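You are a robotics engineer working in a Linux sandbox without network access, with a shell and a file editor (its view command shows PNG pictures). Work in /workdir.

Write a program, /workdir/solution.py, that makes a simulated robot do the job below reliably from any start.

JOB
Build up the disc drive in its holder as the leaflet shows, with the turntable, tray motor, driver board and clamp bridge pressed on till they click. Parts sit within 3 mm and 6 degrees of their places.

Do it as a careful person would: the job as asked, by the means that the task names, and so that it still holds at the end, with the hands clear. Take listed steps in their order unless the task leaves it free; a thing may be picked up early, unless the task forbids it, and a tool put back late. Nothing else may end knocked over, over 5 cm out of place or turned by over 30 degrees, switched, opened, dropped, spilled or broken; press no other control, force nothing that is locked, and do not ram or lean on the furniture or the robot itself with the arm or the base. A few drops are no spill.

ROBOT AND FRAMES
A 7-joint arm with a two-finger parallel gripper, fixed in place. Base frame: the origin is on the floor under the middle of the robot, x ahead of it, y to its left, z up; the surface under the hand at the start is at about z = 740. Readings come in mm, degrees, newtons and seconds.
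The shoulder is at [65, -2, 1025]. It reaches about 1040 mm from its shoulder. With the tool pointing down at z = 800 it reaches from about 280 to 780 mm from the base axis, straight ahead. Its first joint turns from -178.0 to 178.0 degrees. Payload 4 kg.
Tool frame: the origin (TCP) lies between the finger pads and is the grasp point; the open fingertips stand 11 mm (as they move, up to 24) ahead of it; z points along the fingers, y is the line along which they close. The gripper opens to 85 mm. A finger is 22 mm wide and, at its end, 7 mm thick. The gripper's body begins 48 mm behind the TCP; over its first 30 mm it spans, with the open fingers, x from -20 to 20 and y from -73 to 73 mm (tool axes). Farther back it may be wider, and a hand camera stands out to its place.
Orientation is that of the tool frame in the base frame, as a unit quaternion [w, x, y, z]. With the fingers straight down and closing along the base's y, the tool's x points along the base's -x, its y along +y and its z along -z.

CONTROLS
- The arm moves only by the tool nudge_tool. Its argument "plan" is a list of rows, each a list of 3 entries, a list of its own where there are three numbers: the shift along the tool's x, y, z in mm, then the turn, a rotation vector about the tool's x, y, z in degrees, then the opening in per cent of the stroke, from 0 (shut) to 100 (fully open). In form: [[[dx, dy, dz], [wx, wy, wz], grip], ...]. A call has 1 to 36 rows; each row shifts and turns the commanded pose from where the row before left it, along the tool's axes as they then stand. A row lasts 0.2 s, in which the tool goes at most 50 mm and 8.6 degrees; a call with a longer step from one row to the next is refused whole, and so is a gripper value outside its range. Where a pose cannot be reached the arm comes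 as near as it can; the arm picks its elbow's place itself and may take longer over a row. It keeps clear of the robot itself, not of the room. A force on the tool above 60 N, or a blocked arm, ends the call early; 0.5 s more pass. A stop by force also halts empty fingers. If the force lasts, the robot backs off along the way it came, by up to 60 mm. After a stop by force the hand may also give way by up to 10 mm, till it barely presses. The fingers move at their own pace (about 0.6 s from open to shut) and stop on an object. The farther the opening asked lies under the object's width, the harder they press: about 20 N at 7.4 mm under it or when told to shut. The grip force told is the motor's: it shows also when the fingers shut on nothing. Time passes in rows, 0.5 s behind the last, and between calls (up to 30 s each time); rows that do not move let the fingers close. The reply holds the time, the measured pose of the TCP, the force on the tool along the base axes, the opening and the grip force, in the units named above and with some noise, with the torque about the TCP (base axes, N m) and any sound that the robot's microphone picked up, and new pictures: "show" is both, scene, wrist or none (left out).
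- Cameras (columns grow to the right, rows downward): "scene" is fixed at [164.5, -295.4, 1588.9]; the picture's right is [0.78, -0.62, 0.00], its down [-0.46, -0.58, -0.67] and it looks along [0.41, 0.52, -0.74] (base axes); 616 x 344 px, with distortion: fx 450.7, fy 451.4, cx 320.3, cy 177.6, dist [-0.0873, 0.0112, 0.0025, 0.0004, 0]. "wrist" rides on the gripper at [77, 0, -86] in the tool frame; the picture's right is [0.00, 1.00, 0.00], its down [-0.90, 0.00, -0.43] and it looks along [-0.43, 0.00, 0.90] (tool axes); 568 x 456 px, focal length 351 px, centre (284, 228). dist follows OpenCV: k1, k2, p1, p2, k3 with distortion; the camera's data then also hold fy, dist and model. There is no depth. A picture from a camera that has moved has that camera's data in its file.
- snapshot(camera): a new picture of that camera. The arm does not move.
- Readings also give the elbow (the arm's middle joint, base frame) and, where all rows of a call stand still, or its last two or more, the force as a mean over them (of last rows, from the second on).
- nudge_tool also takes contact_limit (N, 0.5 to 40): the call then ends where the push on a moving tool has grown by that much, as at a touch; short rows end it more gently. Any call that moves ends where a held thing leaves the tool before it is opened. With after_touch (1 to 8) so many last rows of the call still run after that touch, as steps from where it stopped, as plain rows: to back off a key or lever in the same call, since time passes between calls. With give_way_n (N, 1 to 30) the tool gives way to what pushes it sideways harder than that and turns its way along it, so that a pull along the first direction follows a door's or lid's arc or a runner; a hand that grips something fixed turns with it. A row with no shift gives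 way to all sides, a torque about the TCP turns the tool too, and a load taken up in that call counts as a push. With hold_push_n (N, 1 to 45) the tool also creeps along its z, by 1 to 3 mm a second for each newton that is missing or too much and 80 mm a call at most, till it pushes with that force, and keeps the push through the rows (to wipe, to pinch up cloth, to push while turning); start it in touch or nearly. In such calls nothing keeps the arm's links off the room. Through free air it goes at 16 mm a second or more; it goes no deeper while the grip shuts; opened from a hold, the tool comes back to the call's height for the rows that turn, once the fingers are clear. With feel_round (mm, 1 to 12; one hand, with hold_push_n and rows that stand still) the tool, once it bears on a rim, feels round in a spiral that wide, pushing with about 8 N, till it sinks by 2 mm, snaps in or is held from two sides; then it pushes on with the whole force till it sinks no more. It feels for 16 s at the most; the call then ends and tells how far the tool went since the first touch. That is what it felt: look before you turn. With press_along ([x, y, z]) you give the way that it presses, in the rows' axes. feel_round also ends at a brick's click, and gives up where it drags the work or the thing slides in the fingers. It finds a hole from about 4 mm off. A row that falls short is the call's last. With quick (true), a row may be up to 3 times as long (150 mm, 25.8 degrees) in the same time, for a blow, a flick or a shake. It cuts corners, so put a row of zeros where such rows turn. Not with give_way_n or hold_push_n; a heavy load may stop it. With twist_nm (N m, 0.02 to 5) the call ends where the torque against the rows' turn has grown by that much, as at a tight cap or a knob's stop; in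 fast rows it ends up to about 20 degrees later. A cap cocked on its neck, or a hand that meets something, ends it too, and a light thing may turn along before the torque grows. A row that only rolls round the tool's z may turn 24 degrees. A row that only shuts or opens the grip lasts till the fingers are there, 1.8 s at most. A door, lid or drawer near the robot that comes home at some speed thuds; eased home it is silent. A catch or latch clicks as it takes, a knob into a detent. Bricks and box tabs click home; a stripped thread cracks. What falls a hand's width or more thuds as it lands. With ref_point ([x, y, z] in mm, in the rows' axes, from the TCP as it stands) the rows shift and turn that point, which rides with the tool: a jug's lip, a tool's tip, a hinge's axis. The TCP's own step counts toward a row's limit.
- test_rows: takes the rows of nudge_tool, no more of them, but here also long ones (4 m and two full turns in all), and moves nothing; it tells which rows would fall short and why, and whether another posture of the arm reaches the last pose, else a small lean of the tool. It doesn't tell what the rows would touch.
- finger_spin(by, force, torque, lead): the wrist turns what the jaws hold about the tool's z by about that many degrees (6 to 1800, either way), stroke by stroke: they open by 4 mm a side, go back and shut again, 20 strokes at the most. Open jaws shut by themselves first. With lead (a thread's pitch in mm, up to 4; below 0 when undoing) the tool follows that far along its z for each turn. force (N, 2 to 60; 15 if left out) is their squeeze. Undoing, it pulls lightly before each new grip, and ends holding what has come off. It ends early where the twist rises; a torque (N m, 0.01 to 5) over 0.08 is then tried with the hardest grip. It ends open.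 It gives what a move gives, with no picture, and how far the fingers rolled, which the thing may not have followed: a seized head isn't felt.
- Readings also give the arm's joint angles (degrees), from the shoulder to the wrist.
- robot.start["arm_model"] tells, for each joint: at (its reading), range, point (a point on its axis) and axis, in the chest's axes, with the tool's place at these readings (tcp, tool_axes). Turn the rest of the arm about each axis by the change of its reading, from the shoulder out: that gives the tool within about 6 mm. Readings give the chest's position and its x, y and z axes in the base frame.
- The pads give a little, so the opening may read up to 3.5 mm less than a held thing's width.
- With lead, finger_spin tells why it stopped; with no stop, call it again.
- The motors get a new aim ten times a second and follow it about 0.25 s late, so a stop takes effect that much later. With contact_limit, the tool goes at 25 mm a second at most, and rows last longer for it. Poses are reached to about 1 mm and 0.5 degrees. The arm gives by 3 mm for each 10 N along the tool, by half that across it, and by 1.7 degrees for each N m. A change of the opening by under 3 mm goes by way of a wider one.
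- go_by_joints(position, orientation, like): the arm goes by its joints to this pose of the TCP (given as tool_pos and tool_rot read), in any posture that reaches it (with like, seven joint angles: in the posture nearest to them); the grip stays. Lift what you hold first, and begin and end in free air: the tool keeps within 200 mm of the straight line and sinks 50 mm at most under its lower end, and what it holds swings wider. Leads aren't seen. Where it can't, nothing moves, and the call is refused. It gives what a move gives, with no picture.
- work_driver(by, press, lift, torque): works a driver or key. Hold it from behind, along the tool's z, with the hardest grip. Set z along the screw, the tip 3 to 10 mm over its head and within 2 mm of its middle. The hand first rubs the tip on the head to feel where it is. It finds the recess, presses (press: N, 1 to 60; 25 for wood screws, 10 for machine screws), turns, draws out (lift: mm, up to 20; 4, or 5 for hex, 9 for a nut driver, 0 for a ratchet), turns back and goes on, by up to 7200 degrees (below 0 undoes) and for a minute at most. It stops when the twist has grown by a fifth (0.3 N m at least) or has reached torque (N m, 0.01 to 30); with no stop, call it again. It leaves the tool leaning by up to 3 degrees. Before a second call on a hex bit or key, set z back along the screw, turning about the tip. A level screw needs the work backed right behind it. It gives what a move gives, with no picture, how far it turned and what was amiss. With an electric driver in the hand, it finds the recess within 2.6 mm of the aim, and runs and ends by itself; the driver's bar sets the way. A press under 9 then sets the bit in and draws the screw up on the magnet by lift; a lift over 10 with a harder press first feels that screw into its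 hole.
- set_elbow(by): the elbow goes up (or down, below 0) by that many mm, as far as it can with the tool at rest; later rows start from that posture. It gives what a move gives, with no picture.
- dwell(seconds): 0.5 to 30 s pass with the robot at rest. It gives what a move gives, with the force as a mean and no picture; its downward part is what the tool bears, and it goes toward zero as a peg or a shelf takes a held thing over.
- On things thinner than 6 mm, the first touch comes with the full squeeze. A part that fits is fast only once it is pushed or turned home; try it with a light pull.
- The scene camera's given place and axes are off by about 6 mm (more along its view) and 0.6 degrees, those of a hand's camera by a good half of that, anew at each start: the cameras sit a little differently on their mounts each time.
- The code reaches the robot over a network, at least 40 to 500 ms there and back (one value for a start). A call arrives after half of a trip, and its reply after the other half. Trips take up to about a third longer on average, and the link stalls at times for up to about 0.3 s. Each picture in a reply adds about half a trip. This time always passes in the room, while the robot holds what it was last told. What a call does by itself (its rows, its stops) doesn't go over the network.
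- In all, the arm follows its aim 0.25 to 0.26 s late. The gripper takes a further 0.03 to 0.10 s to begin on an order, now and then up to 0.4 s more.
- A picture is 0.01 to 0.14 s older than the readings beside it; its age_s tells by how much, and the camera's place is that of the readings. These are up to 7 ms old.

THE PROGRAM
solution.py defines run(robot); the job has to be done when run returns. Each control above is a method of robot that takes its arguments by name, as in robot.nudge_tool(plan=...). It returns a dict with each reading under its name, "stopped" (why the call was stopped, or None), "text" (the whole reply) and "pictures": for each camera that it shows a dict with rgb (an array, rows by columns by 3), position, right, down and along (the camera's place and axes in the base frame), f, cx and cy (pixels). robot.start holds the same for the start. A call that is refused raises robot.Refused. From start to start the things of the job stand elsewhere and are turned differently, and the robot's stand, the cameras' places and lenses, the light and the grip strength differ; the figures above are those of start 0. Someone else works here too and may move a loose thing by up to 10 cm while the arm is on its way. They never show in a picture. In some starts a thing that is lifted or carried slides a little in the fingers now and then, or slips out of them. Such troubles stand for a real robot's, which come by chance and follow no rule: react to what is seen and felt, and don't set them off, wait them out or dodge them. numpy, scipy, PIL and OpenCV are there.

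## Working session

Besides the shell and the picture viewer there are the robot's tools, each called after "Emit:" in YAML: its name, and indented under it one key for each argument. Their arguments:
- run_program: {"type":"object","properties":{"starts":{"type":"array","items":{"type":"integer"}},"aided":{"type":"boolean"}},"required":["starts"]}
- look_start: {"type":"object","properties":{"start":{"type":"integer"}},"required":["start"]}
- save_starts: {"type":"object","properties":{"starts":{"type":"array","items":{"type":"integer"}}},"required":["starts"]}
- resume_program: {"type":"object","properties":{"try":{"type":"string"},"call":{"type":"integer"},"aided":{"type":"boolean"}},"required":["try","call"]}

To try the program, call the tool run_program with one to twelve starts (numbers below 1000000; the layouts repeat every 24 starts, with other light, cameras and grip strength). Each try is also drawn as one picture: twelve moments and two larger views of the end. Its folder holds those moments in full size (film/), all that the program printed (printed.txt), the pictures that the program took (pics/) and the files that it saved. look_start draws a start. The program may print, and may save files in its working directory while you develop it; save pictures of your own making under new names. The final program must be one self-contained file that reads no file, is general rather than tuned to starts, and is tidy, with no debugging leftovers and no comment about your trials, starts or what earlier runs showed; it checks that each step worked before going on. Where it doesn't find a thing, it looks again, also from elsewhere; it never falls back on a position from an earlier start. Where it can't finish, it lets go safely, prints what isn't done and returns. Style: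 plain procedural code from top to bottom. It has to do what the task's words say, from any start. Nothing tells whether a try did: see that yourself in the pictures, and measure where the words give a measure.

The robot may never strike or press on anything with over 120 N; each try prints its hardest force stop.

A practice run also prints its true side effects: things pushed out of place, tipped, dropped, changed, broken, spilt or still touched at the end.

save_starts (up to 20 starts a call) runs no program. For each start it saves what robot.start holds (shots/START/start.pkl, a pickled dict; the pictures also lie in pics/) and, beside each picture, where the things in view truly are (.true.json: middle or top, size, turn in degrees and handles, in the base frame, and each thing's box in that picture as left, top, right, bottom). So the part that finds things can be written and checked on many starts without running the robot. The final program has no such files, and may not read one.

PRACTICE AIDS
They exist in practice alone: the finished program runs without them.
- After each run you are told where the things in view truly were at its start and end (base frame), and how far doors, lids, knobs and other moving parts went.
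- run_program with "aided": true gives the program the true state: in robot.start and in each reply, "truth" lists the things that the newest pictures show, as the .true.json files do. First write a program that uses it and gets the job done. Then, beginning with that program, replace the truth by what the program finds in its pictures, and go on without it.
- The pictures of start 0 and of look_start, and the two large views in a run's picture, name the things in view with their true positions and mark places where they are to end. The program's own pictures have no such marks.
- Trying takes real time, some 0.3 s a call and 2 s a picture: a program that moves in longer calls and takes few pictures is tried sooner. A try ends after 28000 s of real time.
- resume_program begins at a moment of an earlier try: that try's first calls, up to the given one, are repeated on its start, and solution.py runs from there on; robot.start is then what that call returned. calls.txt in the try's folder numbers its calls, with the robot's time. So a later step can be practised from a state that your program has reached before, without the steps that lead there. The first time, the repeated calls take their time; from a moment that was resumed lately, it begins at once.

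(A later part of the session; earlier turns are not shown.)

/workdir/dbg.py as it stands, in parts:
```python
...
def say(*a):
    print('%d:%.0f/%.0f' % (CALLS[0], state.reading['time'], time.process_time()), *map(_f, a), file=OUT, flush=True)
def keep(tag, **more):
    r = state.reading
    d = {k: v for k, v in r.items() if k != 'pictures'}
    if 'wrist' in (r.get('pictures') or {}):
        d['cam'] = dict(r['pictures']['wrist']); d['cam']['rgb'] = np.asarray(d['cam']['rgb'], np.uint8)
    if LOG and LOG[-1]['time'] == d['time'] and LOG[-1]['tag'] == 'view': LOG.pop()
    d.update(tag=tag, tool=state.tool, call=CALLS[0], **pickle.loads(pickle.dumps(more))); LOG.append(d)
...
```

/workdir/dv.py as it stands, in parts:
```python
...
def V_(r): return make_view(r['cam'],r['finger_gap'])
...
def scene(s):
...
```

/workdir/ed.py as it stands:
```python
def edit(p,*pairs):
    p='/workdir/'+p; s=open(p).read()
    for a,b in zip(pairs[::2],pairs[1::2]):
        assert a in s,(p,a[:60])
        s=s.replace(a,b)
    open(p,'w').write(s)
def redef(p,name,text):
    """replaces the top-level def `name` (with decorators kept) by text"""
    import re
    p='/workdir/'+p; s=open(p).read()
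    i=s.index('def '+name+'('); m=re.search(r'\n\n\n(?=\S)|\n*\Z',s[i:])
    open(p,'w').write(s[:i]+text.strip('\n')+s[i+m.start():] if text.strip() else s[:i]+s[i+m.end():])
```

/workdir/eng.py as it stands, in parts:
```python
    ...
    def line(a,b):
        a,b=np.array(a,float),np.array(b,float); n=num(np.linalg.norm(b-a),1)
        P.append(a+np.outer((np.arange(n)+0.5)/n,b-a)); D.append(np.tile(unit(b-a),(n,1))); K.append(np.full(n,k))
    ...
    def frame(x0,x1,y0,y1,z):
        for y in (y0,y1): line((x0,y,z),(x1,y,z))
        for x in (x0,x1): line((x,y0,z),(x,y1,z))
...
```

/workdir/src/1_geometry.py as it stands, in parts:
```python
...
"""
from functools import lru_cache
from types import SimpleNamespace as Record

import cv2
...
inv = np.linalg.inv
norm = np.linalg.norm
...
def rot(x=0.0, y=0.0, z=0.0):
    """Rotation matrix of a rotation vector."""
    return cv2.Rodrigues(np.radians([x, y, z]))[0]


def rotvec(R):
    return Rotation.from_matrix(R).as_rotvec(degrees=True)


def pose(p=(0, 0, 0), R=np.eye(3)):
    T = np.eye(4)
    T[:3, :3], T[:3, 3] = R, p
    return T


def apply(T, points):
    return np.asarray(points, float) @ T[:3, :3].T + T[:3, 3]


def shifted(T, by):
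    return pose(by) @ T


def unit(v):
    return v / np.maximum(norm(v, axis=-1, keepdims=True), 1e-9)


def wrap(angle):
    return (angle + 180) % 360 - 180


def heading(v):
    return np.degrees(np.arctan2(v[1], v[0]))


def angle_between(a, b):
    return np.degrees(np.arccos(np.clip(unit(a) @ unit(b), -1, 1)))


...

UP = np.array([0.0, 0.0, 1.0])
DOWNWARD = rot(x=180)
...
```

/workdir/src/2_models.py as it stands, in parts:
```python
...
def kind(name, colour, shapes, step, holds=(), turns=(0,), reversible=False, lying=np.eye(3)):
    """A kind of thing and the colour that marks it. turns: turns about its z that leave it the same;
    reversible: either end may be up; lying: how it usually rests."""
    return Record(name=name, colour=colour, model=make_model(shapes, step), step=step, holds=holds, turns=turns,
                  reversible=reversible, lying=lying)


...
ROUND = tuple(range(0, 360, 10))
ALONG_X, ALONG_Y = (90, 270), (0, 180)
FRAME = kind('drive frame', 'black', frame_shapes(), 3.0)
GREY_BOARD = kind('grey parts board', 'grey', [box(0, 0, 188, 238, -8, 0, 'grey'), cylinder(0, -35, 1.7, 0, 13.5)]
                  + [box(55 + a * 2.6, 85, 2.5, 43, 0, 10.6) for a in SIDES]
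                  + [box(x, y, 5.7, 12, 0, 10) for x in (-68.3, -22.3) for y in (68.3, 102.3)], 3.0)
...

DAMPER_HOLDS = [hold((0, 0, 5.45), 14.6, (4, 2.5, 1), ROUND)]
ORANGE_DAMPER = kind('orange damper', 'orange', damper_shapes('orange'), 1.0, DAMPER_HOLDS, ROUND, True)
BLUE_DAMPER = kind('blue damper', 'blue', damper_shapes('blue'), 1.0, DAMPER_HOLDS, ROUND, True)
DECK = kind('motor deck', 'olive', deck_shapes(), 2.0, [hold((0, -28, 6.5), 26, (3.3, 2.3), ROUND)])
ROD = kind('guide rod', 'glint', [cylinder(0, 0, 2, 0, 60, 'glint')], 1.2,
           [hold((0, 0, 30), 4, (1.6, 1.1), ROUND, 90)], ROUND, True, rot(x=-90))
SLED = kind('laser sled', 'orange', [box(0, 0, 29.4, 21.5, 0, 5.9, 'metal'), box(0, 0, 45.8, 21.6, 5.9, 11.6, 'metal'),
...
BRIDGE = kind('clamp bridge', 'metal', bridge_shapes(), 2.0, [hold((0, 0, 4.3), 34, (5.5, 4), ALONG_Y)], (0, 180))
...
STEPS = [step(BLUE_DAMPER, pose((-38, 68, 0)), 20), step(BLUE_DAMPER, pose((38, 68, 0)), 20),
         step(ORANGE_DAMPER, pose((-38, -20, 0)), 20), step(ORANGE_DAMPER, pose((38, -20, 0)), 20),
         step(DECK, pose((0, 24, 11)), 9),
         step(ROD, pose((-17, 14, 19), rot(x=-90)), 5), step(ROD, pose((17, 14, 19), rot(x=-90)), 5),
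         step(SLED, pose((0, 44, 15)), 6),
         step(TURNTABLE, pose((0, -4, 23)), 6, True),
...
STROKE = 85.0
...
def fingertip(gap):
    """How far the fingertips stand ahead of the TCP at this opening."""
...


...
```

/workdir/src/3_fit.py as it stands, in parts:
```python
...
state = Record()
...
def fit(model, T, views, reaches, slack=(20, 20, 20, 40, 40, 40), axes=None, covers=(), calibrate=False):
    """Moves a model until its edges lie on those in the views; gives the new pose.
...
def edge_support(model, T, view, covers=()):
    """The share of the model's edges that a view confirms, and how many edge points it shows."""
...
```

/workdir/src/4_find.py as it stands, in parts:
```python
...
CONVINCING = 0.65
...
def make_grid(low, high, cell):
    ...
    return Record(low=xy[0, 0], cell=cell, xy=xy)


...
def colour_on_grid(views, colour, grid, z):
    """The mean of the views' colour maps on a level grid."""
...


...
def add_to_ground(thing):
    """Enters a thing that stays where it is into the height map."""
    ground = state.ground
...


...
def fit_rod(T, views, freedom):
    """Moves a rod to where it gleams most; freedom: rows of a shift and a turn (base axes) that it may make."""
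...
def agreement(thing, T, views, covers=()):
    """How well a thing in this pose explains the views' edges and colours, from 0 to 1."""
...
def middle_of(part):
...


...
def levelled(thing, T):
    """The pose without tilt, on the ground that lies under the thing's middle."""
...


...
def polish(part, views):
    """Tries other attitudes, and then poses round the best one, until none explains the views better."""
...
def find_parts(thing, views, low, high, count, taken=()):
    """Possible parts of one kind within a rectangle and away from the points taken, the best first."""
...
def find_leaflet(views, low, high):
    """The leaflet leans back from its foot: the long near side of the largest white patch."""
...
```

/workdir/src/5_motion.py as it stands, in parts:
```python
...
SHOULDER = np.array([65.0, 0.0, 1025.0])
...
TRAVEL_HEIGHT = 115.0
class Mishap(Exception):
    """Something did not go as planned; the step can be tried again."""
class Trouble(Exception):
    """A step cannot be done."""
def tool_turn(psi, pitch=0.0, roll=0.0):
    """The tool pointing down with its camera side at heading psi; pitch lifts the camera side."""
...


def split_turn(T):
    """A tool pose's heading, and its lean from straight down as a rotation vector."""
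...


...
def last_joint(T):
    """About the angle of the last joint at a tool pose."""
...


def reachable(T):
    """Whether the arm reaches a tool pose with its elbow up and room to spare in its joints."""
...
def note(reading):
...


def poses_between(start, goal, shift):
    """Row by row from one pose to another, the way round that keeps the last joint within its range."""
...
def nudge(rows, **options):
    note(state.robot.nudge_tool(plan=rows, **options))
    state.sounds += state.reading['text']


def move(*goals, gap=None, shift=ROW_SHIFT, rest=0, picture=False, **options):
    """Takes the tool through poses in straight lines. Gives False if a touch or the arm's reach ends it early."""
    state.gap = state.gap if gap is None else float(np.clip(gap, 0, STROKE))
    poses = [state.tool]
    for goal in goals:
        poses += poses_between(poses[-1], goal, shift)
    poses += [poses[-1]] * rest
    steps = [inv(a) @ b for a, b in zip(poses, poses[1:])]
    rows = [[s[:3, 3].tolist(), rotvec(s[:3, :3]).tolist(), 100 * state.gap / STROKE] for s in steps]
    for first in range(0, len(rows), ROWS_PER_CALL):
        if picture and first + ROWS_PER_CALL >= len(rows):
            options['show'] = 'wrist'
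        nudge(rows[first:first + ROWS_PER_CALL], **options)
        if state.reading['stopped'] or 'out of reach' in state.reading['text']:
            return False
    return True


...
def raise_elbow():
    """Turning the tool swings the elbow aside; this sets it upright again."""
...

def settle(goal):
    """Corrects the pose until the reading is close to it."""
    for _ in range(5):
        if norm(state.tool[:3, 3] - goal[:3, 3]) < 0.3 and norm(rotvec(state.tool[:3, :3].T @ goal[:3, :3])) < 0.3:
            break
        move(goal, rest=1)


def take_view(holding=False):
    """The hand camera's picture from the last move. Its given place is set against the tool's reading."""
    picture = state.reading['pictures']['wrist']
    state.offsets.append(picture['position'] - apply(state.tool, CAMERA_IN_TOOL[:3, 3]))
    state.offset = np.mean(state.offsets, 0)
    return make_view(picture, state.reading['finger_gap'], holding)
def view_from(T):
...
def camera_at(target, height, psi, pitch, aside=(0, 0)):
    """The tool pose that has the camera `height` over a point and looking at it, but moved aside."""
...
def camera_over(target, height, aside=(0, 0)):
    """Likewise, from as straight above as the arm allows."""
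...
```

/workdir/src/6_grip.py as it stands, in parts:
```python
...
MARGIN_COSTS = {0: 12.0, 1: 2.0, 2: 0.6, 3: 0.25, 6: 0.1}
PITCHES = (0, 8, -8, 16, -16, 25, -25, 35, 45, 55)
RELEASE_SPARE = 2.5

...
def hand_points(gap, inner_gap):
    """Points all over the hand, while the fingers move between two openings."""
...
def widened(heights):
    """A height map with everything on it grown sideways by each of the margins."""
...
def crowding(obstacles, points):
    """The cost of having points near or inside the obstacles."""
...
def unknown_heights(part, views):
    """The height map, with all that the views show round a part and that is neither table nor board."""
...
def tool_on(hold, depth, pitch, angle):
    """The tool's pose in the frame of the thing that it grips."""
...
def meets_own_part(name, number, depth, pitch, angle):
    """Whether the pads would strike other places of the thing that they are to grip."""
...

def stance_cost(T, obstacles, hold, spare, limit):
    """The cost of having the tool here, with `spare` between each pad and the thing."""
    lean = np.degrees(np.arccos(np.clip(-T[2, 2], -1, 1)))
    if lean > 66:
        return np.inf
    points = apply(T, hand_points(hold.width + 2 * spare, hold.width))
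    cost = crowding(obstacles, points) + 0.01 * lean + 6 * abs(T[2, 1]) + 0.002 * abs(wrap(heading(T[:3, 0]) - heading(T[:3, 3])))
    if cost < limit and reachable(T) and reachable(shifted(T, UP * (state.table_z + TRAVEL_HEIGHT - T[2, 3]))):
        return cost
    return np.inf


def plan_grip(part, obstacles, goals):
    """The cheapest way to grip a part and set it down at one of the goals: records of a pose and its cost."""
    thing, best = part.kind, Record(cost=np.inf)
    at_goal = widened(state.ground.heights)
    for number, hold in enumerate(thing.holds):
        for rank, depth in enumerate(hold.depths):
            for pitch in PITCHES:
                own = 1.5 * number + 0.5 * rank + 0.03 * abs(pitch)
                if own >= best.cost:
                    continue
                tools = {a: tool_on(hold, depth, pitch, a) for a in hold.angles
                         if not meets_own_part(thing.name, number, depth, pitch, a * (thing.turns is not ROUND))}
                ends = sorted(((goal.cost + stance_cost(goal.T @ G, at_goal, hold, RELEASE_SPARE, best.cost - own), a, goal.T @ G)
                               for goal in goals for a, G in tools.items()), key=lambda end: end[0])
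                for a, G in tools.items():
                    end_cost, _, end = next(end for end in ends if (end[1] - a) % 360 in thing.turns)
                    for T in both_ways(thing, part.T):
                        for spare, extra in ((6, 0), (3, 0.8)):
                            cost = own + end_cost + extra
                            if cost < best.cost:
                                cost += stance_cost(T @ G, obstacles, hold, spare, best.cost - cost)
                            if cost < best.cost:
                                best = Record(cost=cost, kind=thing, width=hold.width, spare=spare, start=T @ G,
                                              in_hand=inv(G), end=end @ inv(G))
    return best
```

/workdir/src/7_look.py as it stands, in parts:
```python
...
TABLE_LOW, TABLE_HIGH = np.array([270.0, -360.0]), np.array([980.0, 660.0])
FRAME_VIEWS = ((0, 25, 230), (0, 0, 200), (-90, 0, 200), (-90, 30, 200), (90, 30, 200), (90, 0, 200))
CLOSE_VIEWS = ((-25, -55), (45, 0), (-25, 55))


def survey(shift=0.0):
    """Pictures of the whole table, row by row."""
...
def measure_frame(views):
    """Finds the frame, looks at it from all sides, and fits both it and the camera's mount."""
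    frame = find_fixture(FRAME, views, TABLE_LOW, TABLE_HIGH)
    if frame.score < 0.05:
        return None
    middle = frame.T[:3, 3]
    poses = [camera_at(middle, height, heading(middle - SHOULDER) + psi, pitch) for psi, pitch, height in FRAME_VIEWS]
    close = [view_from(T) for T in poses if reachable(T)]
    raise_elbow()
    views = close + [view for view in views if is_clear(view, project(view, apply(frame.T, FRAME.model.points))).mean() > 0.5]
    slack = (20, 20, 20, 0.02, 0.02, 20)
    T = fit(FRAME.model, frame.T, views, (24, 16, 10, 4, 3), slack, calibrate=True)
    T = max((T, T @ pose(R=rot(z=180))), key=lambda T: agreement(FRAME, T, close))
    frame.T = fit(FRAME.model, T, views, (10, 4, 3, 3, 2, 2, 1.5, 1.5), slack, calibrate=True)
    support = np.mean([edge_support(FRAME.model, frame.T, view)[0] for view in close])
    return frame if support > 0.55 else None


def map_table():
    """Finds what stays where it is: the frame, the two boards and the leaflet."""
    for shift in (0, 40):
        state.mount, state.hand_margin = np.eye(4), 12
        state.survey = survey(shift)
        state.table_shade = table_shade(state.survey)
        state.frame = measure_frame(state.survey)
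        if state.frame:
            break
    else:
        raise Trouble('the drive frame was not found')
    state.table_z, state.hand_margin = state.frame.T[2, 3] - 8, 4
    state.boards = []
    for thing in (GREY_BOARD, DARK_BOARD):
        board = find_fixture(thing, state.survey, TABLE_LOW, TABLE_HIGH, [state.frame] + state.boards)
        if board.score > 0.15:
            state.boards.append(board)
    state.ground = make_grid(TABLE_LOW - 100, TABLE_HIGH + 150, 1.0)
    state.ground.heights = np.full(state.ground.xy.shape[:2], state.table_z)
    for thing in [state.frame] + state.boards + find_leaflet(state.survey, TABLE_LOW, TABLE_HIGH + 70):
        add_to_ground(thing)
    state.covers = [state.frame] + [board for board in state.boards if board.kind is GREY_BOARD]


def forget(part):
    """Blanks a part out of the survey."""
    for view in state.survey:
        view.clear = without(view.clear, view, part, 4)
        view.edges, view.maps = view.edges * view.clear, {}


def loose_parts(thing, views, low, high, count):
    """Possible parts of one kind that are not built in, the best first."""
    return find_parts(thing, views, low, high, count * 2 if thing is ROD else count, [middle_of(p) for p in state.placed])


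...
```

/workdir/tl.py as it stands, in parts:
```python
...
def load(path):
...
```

```bash
cd /workdir; export OMP_NUM_THREADS=1 OPENBLAS_NUM_THREADS=1; python - <<'E'
from ed import *
edit('src/2_models.py','[hold((0, -28, 6.5), 26, (3.3, 2.3), ROUND)]','[hold((0, -28, 6.5), 26, (3.3, 2.3, 0.5), ALONG_Y),\n                                                        hold((17, 20, 6.5), 63.6, (3.3, 1.5), ALONG_X)]',
'(4, 2.5, 1), ROUND)]','(4, 2.5, 1, -0.5), ROUND)]','4, (1.6, 1.1), ROUND, 90)','4, (1.3,), ROUND, 90)',
"pose((0, 44, 15))","pose((0, 44, 15.3))")
s=open('src/6_grip.py').read(); s=s[:s.index('def stance_cost')]
s=s.replace("PITCHES = (0, 8, -8, 16, -16, 25, -25, 35, 45, 55)\n","PITCHES = (0, 8, -8, 16, -16, 25, -25, 35, -35, 45, -45, 55, -55, 65, -65, 75, -75, 90, -90, 105, -105, 125, -125, 145, -145)\n")
s+='''def stance_cost(T, obstacles, hold, spare, limit):
    """The cost of having the tool here with `spare` between each pad and the thing; inf from the limit on."""
    lean = np.degrees(np.arccos(np.clip(-T[2, 2], -1, 1)))
    cost = 0.01 * lean + 6 * abs(T[2, 1]) + 0.002 * abs(wrap(heading(T[:3, 0]) - heading(T[:3, 3])))
    if lean < 60 and cost < limit:
        cost += crowding(obstacles, apply(T, hand_points(hold.width + 2 * spare, hold.width)))
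        if cost < limit and reachable(T) and reachable(at_travel_height(T)):
            return cost
    return np.inf


def ends_at_seat(thing, hold, tools, seat, obstacles, limit):
    """For each way to have the tool on a thing: the cost of seating it, and its pose there."""
    ends = sorted(((stance_cost(T @ G, obstacles, hold, RELEASE_SPARE, limit), angle, T)
                   for T in both_ways(thing, seat) for angle, G in tools.items()), key=lambda end: end[0])
    best = {}
    for angle, G in tools.items():
        cost, other, T = next(end for end in ends if (end[1] - angle) % 360 in thing.turns)
        best[angle] = cost, T @ tools[other] @ inv(G)
    return best


def tilt_of(thing, T):
    """How far a thing is tilted from the way it should rest."""
    tilt = angle_between(T[:3, 2], UP)
    return abs(90 - tilt) if thing is ROD else min(tilt, 180 - tilt) if thing.reversible else tilt


def end_aside(thing, hold, G):
    """The cost of setting a gripped thing down on the free spot, as level as can be, and its pose there."""
    ends = []
    for pitch in (0, 8, -8, 16, -16, 25, -25, 35, -35, 45):
        tool = pose(R=tool_turn(heading(state.free_spot - SHOULDER), pitch))
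        T = tool @ inv(G)
        bottom = apply(T, thing.model.points)[:, 2].min()
        drop = max(bottom + 0.5 - apply(tool, hand_points(hold.width + 2 * RELEASE_SPARE, hold.width))[:, 2].min(), 0)
        T = shifted(T, state.free_spot - [*apply(T, thing.model.middle)[:2], bottom - drop])
        if reachable(T @ G):
            ends.append((0.25 * tilt_of(thing, T) + 0.5 * drop + 0.01 * abs(pitch), T))
    return min(ends, key=lambda end: end[0], default=(np.inf, None))


def plan_grip(part, obstacles, seat=None, limit=np.inf):
    """The cheapest way to grip a part and bring it to a seat, or else to the free spot; None from the limit on."""
    thing, best = part.kind, None
    at_seat, starts = widened(state.ground.heights), both_ways(part.kind, part.T)
    choices = [(2.5 * number + 0.5 * rank + (0.01 if seat is None else 0.04) * abs(pitch), number, depth, pitch)
               for number, hold in enumerate(thing.holds) for rank, depth in enumerate(hold.depths) for pitch in PITCHES]
    for own, number, depth, pitch in sorted(choices):
        hold = thing.holds[number]
        tools = {angle: tool_on(hold, depth, pitch, angle) for angle in hold.angles if own < limit
                 and not meets_own_part(thing.name, number, depth, pitch, 0 if thing.turns is ROUND else angle)}
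        if not any((T @ G)[2, 2] < -0.5 for T in starts for G in tools.values()):
            continue
        if seat is not None:
            ends = ends_at_seat(thing, hold, tools, seat, at_seat, limit - own)
        elif thing.turns is ROUND:
            cost, T = end_aside(thing, hold, tools[0])
            ends = {angle: (cost, T if T is None else T @ pose(R=rot(z=-angle))) for angle in tools}
        else:
            ends = {angle: end_aside(thing, hold, G) for angle, G in tools.items()}
        for (angle, G), T, (spare, extra) in product(tools.items(), starts, ((6, 0), (3, 0.8))):
            cost = own + extra + ends[angle][0] + 4 * sum(is_near(T @ G, failed, 8, 25) for failed in state.failed_grips)
            cost += stance_cost(T @ G, obstacles, hold, spare, limit - cost) if cost < limit else 0
            if cost < limit:
                limit = cost
                best = Record(cost=cost, kind=thing, width=hold.width, spare=spare, start=T @ G, in_hand=inv(G),
                              end=ends[angle][1], to_seat=seat is not None)
    return best


def choose_grip(part, seat):
    """A part goes straight to its seat if it can be gripped well for that; else it is first set down level."""
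    obstacles = widened(unknown_heights(part, part.views))
    awkward = part.kind.step < 2 and part.kind is not ROD and tilt_of(part.kind, part.T) > 9
    direct = plan_grip(part, obstacles, seat)
    direct_cost = direct.cost + 8 * awkward if direct else np.inf
    if direct_cost < 7 or direct and not awkward and norm((middle_of(part) - state.free_spot)[:2]) < 30:
        return direct
    return plan_grip(part, obstacles, limit=direct_cost - 5) or direct


'''
open('src/6_grip.py','w').write(s)
edit('src/1_geometry.py',"from functools import lru_cache\n","from functools import lru_cache\nfrom itertools import product\n",
'''UP = np.array''','''def is_near(A, B, distance, angle):
    """Whether two poses lie within a distance and an angle of each other."""
    return norm(A[:3, 3] - B[:3, 3]) < distance and np.sum(A[:3, :3] * B[:3, :3]) > 1 + 2 * np.cos(np.radians(angle))


UP = np.array''')
redef('src/5_motion.py','travel','''
def at_travel_height(T):
    return shifted(T, UP * max(state.table_z + TRAVEL_HEIGHT - T[2, 3], 0))


def travel(goal, **options):
    """Up to the travelling height, across, and down to a pose."""
    if not move(at_travel_height(state.tool), at_travel_height(goal), goal, **options):
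        raise Mishap('the arm was stopped on its way')
''')
redef('src/5_motion.py','settle','''
def settle(goal):
    """Corrects the pose until the reading is close to it."""
    for share in (0.9, 0.6, 0.5):
        if not is_near(state.tool, goal, 0.45, 0.5):
            error = inv(state.tool) @ goal
            move(state.tool @ pose(share * error[:3, 3], rot(*share * rotvec(error[:3, :3]))), rest=1)


def press(force, seconds, **options):
    """Presses straight down with a force."""
    move(rest=round(5 * seconds), hold_push_n=force, press_along=(-state.tool[2, :3]).tolist(), **options)
''')
edit('src/5_motion.py',"    state.sounds += state.reading['text']","    state.sounds += [line for line in state.reading['text'].splitlines() if line.startswith('heard')]",
"""    for goal in goals:
        poses += poses_between(poses[-1], goal, shift)
""","""    for goal in goals:
        if goal is goals[-1] or not is_near(poses[-1], goal, 0.1, 0.1):
            poses += poses_between(poses[-1], goal, shift)
""")
s=open('src/7_look.py').read(); s=s[:s.index('def loose_parts')]
s=s.replace('''    frame.T = fit(FRAME.model, T, views, (10, 4, 3, 3, 2, 2, 1.5, 1.5), slack, calibrate=True)
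''','''    frame.T = fit(FRAME.model, T, views, (10, 4, 3, 3, 2, 2), slack, calibrate=True)
    if abs(frame.T[2, 3] - state.table_z - 8) < 1.5:
        frame.T[2, 3], slack = state.table_z + 8, (20, 20, 0.001, 0.001, 0.001, 20)
    frame.T = fit(FRAME.model, frame.T, views, (2, 2, 1.5, 1.5), slack, calibrate=True)
''').replace('''    for thing in [state.frame] + state.boards + find_leaflet(state.survey, TABLE_LOW, TABLE_HIGH + 70):
''','''    state.leaflet = find_leaflet(state.survey, TABLE_LOW, TABLE_HIGH + 70)
    for thing in [state.frame] + state.boards + state.leaflet:
''').replace('''is GREY_BOARD]
''','''is GREY_BOARD]
    state.free_spot = find_free_spot()


def find_free_spot():
    """A point of the bare table within easy reach, with as much room round it as there is."""
    grid = make_grid(TABLE_LOW, TABLE_HIGH, 4.0)
    bare = np.uint8(colour_on_grid(state.survey, 'table', grid, state.table_z) > 0.5)
    room = grid.cell * cv2.distanceTransform(np.pad(bare, 1), cv2.DIST_L2, 5)[1:-1, 1:-1]
    far = norm(grid.xy - SHOULDER[:2], axis=2)
    merit = np.minimum(room, 90) - 0.5 * np.maximum(abs(far - 430) - 50, 0) - 0.02 * abs(grid.xy[..., 1] - state.frame.T[1, 3])
    return np.r_[grid.xy[np.unravel_index(merit.argmax(), merit.shape)], state.table_z]
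''').replace("CLOSE_VIEWS = ((-25, -55), (45, 0), (-25, 55))\n","CLOSE_VIEWS = ((-25, -55), (45, 0), (-25, 55))\nSURE, LIKELY, POSSIBLE = 0.42, 0.25, 0.1\n")
s+='''def loose_parts(thing, views, low, high, count, passed=()):
    """Possible parts of one kind, the best first; not those built in, nor those at the points passed over."""
    taken = [middle_of(part) for part in state.placed] + list(passed)
    return find_parts(thing, views, low, high, count * 2 if thing is ROD else count, taken)


def look_closely(thing, point):
    """Looks for a part at and round a point from close by; gives the likeliest with its views, or None."""
    for _ in range(3):
        poses = [camera_over(point, 230 if thing.step >= 2 else 200, aside) for aside in CLOSE_VIEWS]
        views = [view_from(T) for T in poses if T is not None]
        found = loose_parts(thing, views, point[:2] - 130, point[:2] + 130, 3) if views else []
        part = max(found, key=lambda part: part.score + 0.1 * (norm(middle_of(part) - point) < 20), default=None)
        if part is None or part.score < POSSIBLE:
            return None
        if norm((middle_of(part) - point)[:2]) < 40:
            part = part if part.score > CONVINCING else polish(part, views)
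            part.views = views
            return part
        point = middle_of(part)
    return None


def locate(thing, hint):
    """Finds a loose part: at the hint if there is one, else by the survey; surveys anew if it is not there."""
    seen = [look_closely(thing, hint)] if hint is not None else []
    for shift in (None, 40, -20)[hint is not None:]:
        if seen and seen[-1] and seen[-1].score > SURE:
            break
        if shift is not None:
            state.survey = survey(shift)
        for guess in loose_parts(thing, state.survey, TABLE_LOW, TABLE_HIGH, 4)[:3]:
            if guess.score > POSSIBLE and not (seen and seen[-1] and seen[-1].score > SURE):
                seen.append(look_closely(thing, middle_of(guess)))
        if shift is not None and any(part and part.score > LIKELY for part in seen):
            break
    part = max(filter(None, seen), key=lambda part: part.score, default=None)
    if part is None or part.score < LIKELY:
        raise Trouble('no %s was found' % thing.name)
    forget(part)
    return part


'''
open('src/7_look.py','w').write(s)
E
cat > src/8_job.py <<'E'
# ---------------------------------------------------------------- handling the parts

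def holds_part(grip):
    return max(grip.width - 5, 1.5) < state.reading['finger_gap'] < grip.width + 5


def check_held(grip):
    if not holds_part(grip):
        raise Mishap('the %s is not between the fingers' % grip.kind.name)


def let_go(spare=RELEASE_SPARE, **options):
    """Opens the fingers a little and draws them up."""
    move(gap=state.reading['finger_gap'] + 2 * spare, rest=4)
    move(shifted(state.tool, UP * 30), shift=8, rest=1, **options)


def pick(part, grip):
    """Grips a part, if it still lies as it was seen, and lifts it."""
    T = grip.start
    back = unit(UP - T[:3, 1] * T[2, 1])
    travel(shifted(T, back * 26), gap=grip.width + 2 * grip.spare, rest=2, picture=True)
    seen = agreement(part.kind, part.T, [take_view()], state.covers)
    say('before grip', seen); keep('before', kind=part.kind.name, T=part.T)
    if seen < 0.2 * part.score and not any(norm(middle_of(part) - point) < 2 for point in state.doubted):
        state.doubted.append(middle_of(part))
        raise Mishap('the %s is no longer where it was seen' % part.kind.name)
    state.failed_grips.append(T)
    move(shifted(T, back * 16), shift=10)
    settle(shifted(T, back * 16))
    free = move(shifted(T, -back * 2 * (part.kind is ROD)), shift=4, contact_limit=3)
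    say('down', free, T[:3, 3] - state.tool[:3, 3])
    if (state.tool[:3, 3] - T[:3, 3]) @ back > 2.2:
        move(shifted(state.tool, back * 25), shift=8)
        raise Mishap('the fingers met something on the way down')
    move(gap=0, rest=4)
    say('shut', state.reading['finger_gap'], state.reading['force'])
    if not holds_part(grip):
        raise Mishap('the fingers did not close on the %s' % part.kind.name)
    grip.in_hand[:3, 3] += [1, 0, 1] * apply(inv(state.tool), T[:3, 3])
    move(shifted(state.tool, UP * 36), shift=6, rest=1, picture=True)
    look_in_hand(grip)
    state.failed_grips.pop()


def fit_in_hand(grip, T, view, slack):
    """A held part fitted to a view: it may only shift in the pads' plane and turn about the closing line."""
    if grip.kind is ROD:
        T = fit_rod(T, [view], [(*state.tool[:3, 0] / 2, 0, 0, 0)])
    axes = pose(apply(state.tool, (0, 0, fingertip(grip.width) - 4)), state.tool[:3, :3])
    T = fit(grip.kind.model, T, [view], (4, 3, 2, 1.5), (0.7, 0.3, slack, 0.3, 3 * slack, 0.5), axes)
    return edge_support(grip.kind.model, T, view)[0], T


def look_in_hand(grip):
    """Measures how a part sits in the fingers, also if it has slid or turned there."""
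    check_held(grip)
    view, T = take_view(True), state.tool @ grip.in_hand
    keep('hand', grip=grip.in_hand, kind=grip.kind.name)
    support, best = fit_in_hand(grip, T, view, 0.1)
    first = support
    pad = pose(apply(state.tool, (0, 0, fingertip(grip.width) - 4)), state.tool[:3, :3])
    for x, z, turn in product((-6, -3, 0, 3, 6), (-2, 0, 2), (-10, 0, 10)) if support < 0.55 else ():
        other, fitted = fit_in_hand(grip, pad @ pose((x, 0, z), rot(y=turn)) @ inv(pad) @ T, view, 0.5)
        other -= 0.1 + 0.01 * abs(z) + 0.004 * abs(turn)
        if other > support:
            support, best = other, fitted
    change = inv(pad) @ best @ inv(T) @ pad
    say('in hand', state.reading['finger_gap'], first, support, change[:3, 3], rotvec(change[:3, :3]))
    grip.in_hand = inv(state.tool) @ best


def set_aside(grip):
    """Sets the held part down on the free spot and lets go."""
    T = grip.end @ inv(grip.in_hand)
    travel(shifted(T, UP * 25), rest=1)
    check_held(grip)
    move(shifted(T, -UP * 4), shift=3, contact_limit=3)
    say('aside', state.tool[:3, 3] - T[:3, 3])
    let_go(6)


def heard(sound):
    return any(sound in line for line in state.sounds)


def insert(step, grip):
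    """Lowers the held part into its seat, feeling for the way in; says whether it got there."""
    T = grip.end @ inv(grip.in_hand)
    move(shifted(T, UP * (step.entry + 2)), shift=5)
    settle(shifted(T, UP * (step.entry + 2)))
    state.sounds = []
    move(shifted(T, -UP * 3), shift=3, contact_limit=4)
    say('lowered', state.tool[:3, 3] - T[:3, 3], state.reading['force'])
    for force, options in ((6, {}), (8, {'feel_round': 3}), (16, {}))[:3 if step.clicks else 2]:
        check_held(grip)
        if heard('snap') if step.clicks else state.tool[2, 3] - T[2, 3] < 1.2:
            break
        press(force, 2, **options)
        say('pushed', force, state.tool[:3, 3] - T[:3, 3], state.reading['force'])
    if norm(state.reading['force']) > 4:
        press(1, 2)
        say('eased', state.tool[:3, 3] - T[:3, 3], state.reading['force'])
    return heard('snap') if step.clicks else state.tool[2, 3] - T[2, 3] < max(2, step.entry / 3)


def build_in(step, grip):
    """Carries the held part to its seat and puts it in; after a miss it looks again and tries anew."""
    for _ in range(3):
        travel(shifted(grip.end @ inv(grip.in_hand), UP * (step.entry + 12)), rest=1, picture=True)
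        look_in_hand(grip)
        if insert(step, grip):
            return let_go(picture=True)
        move(shifted(state.tool, UP * (step.entry + 6)), shift=4)
    raise Mishap('the %s would not go in' % step.kind.name)


def check_seated(step):
    """Looks at the part just let go from two sides; gives it as built in if it lies in its seat."""
    thing, seat = step.kind, state.frame.T @ step.seat
    middle, views = apply(seat, thing.model.middle), [take_view()]
    keep('released', kind=thing.name, T=seat)
    side = -70 if last_joint(state.tool) > 0 else 70
    views.append(view_from(camera_at(middle, 170, split_turn(state.tool)[0] + side, 8)))
    keep('seat', kind=thing.name, T=seat)
    part = Record(kind=thing, T=fit(thing.model, seat, views, (5, 4, 3, 2, 1.5), (2, 2, 2, 1, 1, 2), covers=state.covers))
    support = np.mean([edge_support(thing.model, part.T, view, state.covers)[0] for view in views])
    off = norm(middle_of(part) - middle)
    say('seated', support, agreement(thing, part.T, views, state.covers), (middle_of(part) - middle) @ state.frame.T[:3, :3], rotvec(part.T[:3, :3] @ seat[:3, :3].T))
    if support < 0.3 or off > 2.5 or not is_near(part.T, seat, np.inf, 5):
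        raise Mishap('the %s is not seen in its seat' % thing.name)
    return Record(kind=thing, T=seat)


def recover(grip):
    """After a mishap: puts down whatever is still held. Gives the point near which the part should be."""
    point = np.r_[state.tool[:2, 3], state.table_z + 8]
    if grip and state.gap == 0 and holds_part(grip):
        grip.end = end_aside(grip.kind, grip, inv(grip.in_hand))[1]
        set_aside(grip)
        return state.free_spot
    let_go()
    return point


def install(step):
    """Does one step of the leaflet."""
    hint, state.failed_grips, state.doubted = None, [], []
    for _ in range(7):
        grip = None
        try:
            raise_elbow()
            part = locate(step.kind, hint)
            grip = choose_grip(part, state.frame.T @ step.seat)
            if grip is None:
                raise Trouble('the %s cannot be reached' % step.kind.name)
            say(step.kind.name, part.score, middle_of(part), 'tilt', tilt_of(part.kind, part.T), 'cost', grip.cost, grip.to_seat, grip.width, grip.spare, split_turn(grip.start), split_turn(grip.end @ inv(grip.in_hand)))
            pick(part, grip)
            if grip.to_seat:
                build_in(step, grip)
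                return check_seated(step)
            set_aside(grip)
            hint = state.free_spot
        except Mishap as mishap:
            say('MISHAP', mishap)
            print('Trying again:', mishap)
            hint = recover(grip)
    raise Trouble('the %s could not be put in' % step.kind.name)


def begin(robot):
    state.robot, state.gap, state.table_z = robot, STROKE, 740.0
    state.sounds, state.placed, state.offsets, state.leaflet = [], [], [], []
    note(robot.start)
    map_table()
    say('frame', state.frame.T[:3, 3], heading(state.frame.T[:3, 0]), len(state.boards), 'spot', state.free_spot)


def run(robot):
    begin(robot)
    for step in STEPS[len(state.placed):]:
        part = install(step)
        state.placed.append(part)
        state.covers.append(part)
        add_to_ground(part)
    view_from(camera_over(state.frame.T[:3, 3], 230))
E
cat > t6.py <<'E'
from dv import *
RES=pickle.load(open('v/seed.pkl','rb'))
for s in map(int,sys.argv[1:]):
    L,TR,F,V=scene(s); state.survey=V; state.free_spot=find_free_spot(); state.failed_grips=[]; used=set(); o=[]; t=time.time()
    for st in STEPS:
        K=st.kind
        c=[r for r in RES[s] if r[1]==K.name and r[0] not in used]
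        if c:
            i,n,T,*_=c[0]; used.add(i)
            part=Record(kind=K,T=T,views=[V_(L[i]),V_(L[i+1])])
            if L[i]['tag']['tilt']==0 and K not in(BRIDGE,DECK) and tilt_of(K,T)<8: part.T=levelled(K,T)
            g=choose_grip(part,F@st.seat)
            if g is None: o.append(K.name+' NONE')
            elif g.cost>4.5 or not g.to_seat: o.append('%s t%.0f %s c%.1f w%.0f/%d lean %.0f>%.0f%s'%(K.name,tilt_of(K,part.T),'seat' if g.to_seat else 'ASIDE',g.cost,g.width,g.spare,norm(split_turn(g.start)[1]),norm(split_turn(g.end@inv(g.in_hand))[1]),'' if g.to_seat else ' res %.0f'%tilt_of(K,g.end)))
        add_to_ground(Record(kind=K,T=F@st.seat))
    print(s,state.free_spot[:2],' | '.join(o),'%.0fs'%(time.time()-t),flush=True)
E
(python t6.py 0 1 2 4 5 8 > v/o1.txt 2>&1 & python t6.py 9 11 12 13 15 16 18 > v/o2.txt 2>&1; wait); cat v/o1.txt v/o2.txt
```

```text
0 [358. 268.] motor deck NONE | laser sled t14 ASIDE c3.3 w46/6 lean 14>0 res 0 | tray motor t25 ASIDE c0.3 w24/6 lean 17>8 res 0 18s
1 [378. 300.] blue damper t0 ASIDE c0.0 w15/6 lean 0>0 res 0 | blue damper t0 ASIDE c0.0 w15/6 lean 0>0 res 0 | orange damper t0 ASIDE c2.3 w15/6 lean 25>25 res 0 | orange damper t0 ASIDE c0.0 w15/6 lean 0>0 res 0 | laser sled t0 ASIDE c3.3 w46/6 lean 25>25 res 0 | driver board NONE | clamp bridge t0 seat c349.7 w34/3 lean 16>16 21s
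2 [370. 228.] guide rod t14 seat c9.9 w4/6 lean 14>0 13s
4 [358. 300.] orange damper t21 ASIDE c4.3 w15/6 lean 19>8 res 0 | guide rod t11 seat c8.7 w4/3 lean 22>0 | laser sled t0 ASIDE c0.6 w22/6 lean 16>16 res 0 | turntable t29 ASIDE c4.7 w29/3 lean 20>16 res 0 | large gear t0 ASIDE c32.6 w38/3 lean 16>16 res 0 25s
5 [358. 252.] guide rod t0 seat c37.3 w4/3 lean 0>0 | tray motor t38 ASIDE c0.7 w24/6 lean 22>16 res 0 14s
8 [ 374. -224.] blue damper t0 seat c5.7 w15/6 lean 16>16 | orange damper t90 ASIDE c18.6 w15/3 lean 27>35 res 30 | guide rod t0 seat c68.6 w4/3 lean 0>0 | tray motor t137 ASIDE c23.3 w24/6 lean 36>35 res 70 | disc clamper t93 ASIDE c59.4 w26/3 lean 32>35 res 70 20s
9 [378. 216.] blue damper t89 ASIDE c9.9 w15/6 lean 24>35 res 30 | guide rod t2 seat c10.0 w4/3 lean 10>0 19s
11 [390. 200.] blue damper t37 ASIDE c0.8 w15/6 lean 37>0 res 0 | turntable t23 ASIDE c0.4 w29/6 lean 23>0 res 0 | large gear t0 ASIDE c32.6 w38/3 lean 16>16 res 0 15s
12 [358. 256.] guide rod t0 seat c53.2 w4/3 lean 0>0 12s
13 [390. 200.] blue damper t89 ASIDE c8.2 w15/6 lean 36>35 res 20 | guide rod t11 seat c152.4 w4/3 lean 20>8 | guide rod t0 seat c84.4 w4/3 lean 0>0 | large gear t0 ASIDE c32.6 w38/3 lean 16>16 res 0 | tray motor t0 seat c4.7 w24/6 lean 0>0 | driver board NONE | clamp bridge NONE 24s
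15 [350. 392.] blue damper t0 seat c7.2 w15/3 lean 25>25 | guide rod t0 seat c130.8 w4/3 lean 0>0 | large gear t0 ASIDE c32.6 w38/3 lean 16>16 res 0 17s
16 [358. 252.] orange damper t37 ASIDE c1.5 w15/6 lean 21>16 res 0 | motor deck t11 seat c4.9 w64/6 lean 13>16 | turntable t0 seat c28.5 w29/3 lean 16>16 | large gear t0 ASIDE c3.2 w38/6 lean 8>8 res 0 17s
18 [358. 324.] guide rod t0 seat c67.6 w4/6 lean 0>0 | driver board t3 seat c19.9 w36/6 lean 6>8 15s
```

```bash
cd /workdir; ls; wc -l src/*.py dbg.py
```

```text
dbg.py
dev.py
dv.py
ed.py
eng.py
lib.py
m_big.py
m_big2.py
m_frame.py
m_parts.py
mk.sh
old
pics
runs
shots
solution.py
src
start0
t1.py
t10.py
t11.py
t12.py
t2.py
t3.py
t4.py
t5.py
t6.py
t7.py
t8.py
t9.py
tl.py
v
  175 src/1_geometry.py
  151 src/2_models.py
  191 src/3_fit.py
  372 src/4_find.py
  151 src/5_motion.py
  172 src/6_grip.py
  129 src/7_look.py
  186 src/8_job.py
   65 dbg.py
 1592 total
```

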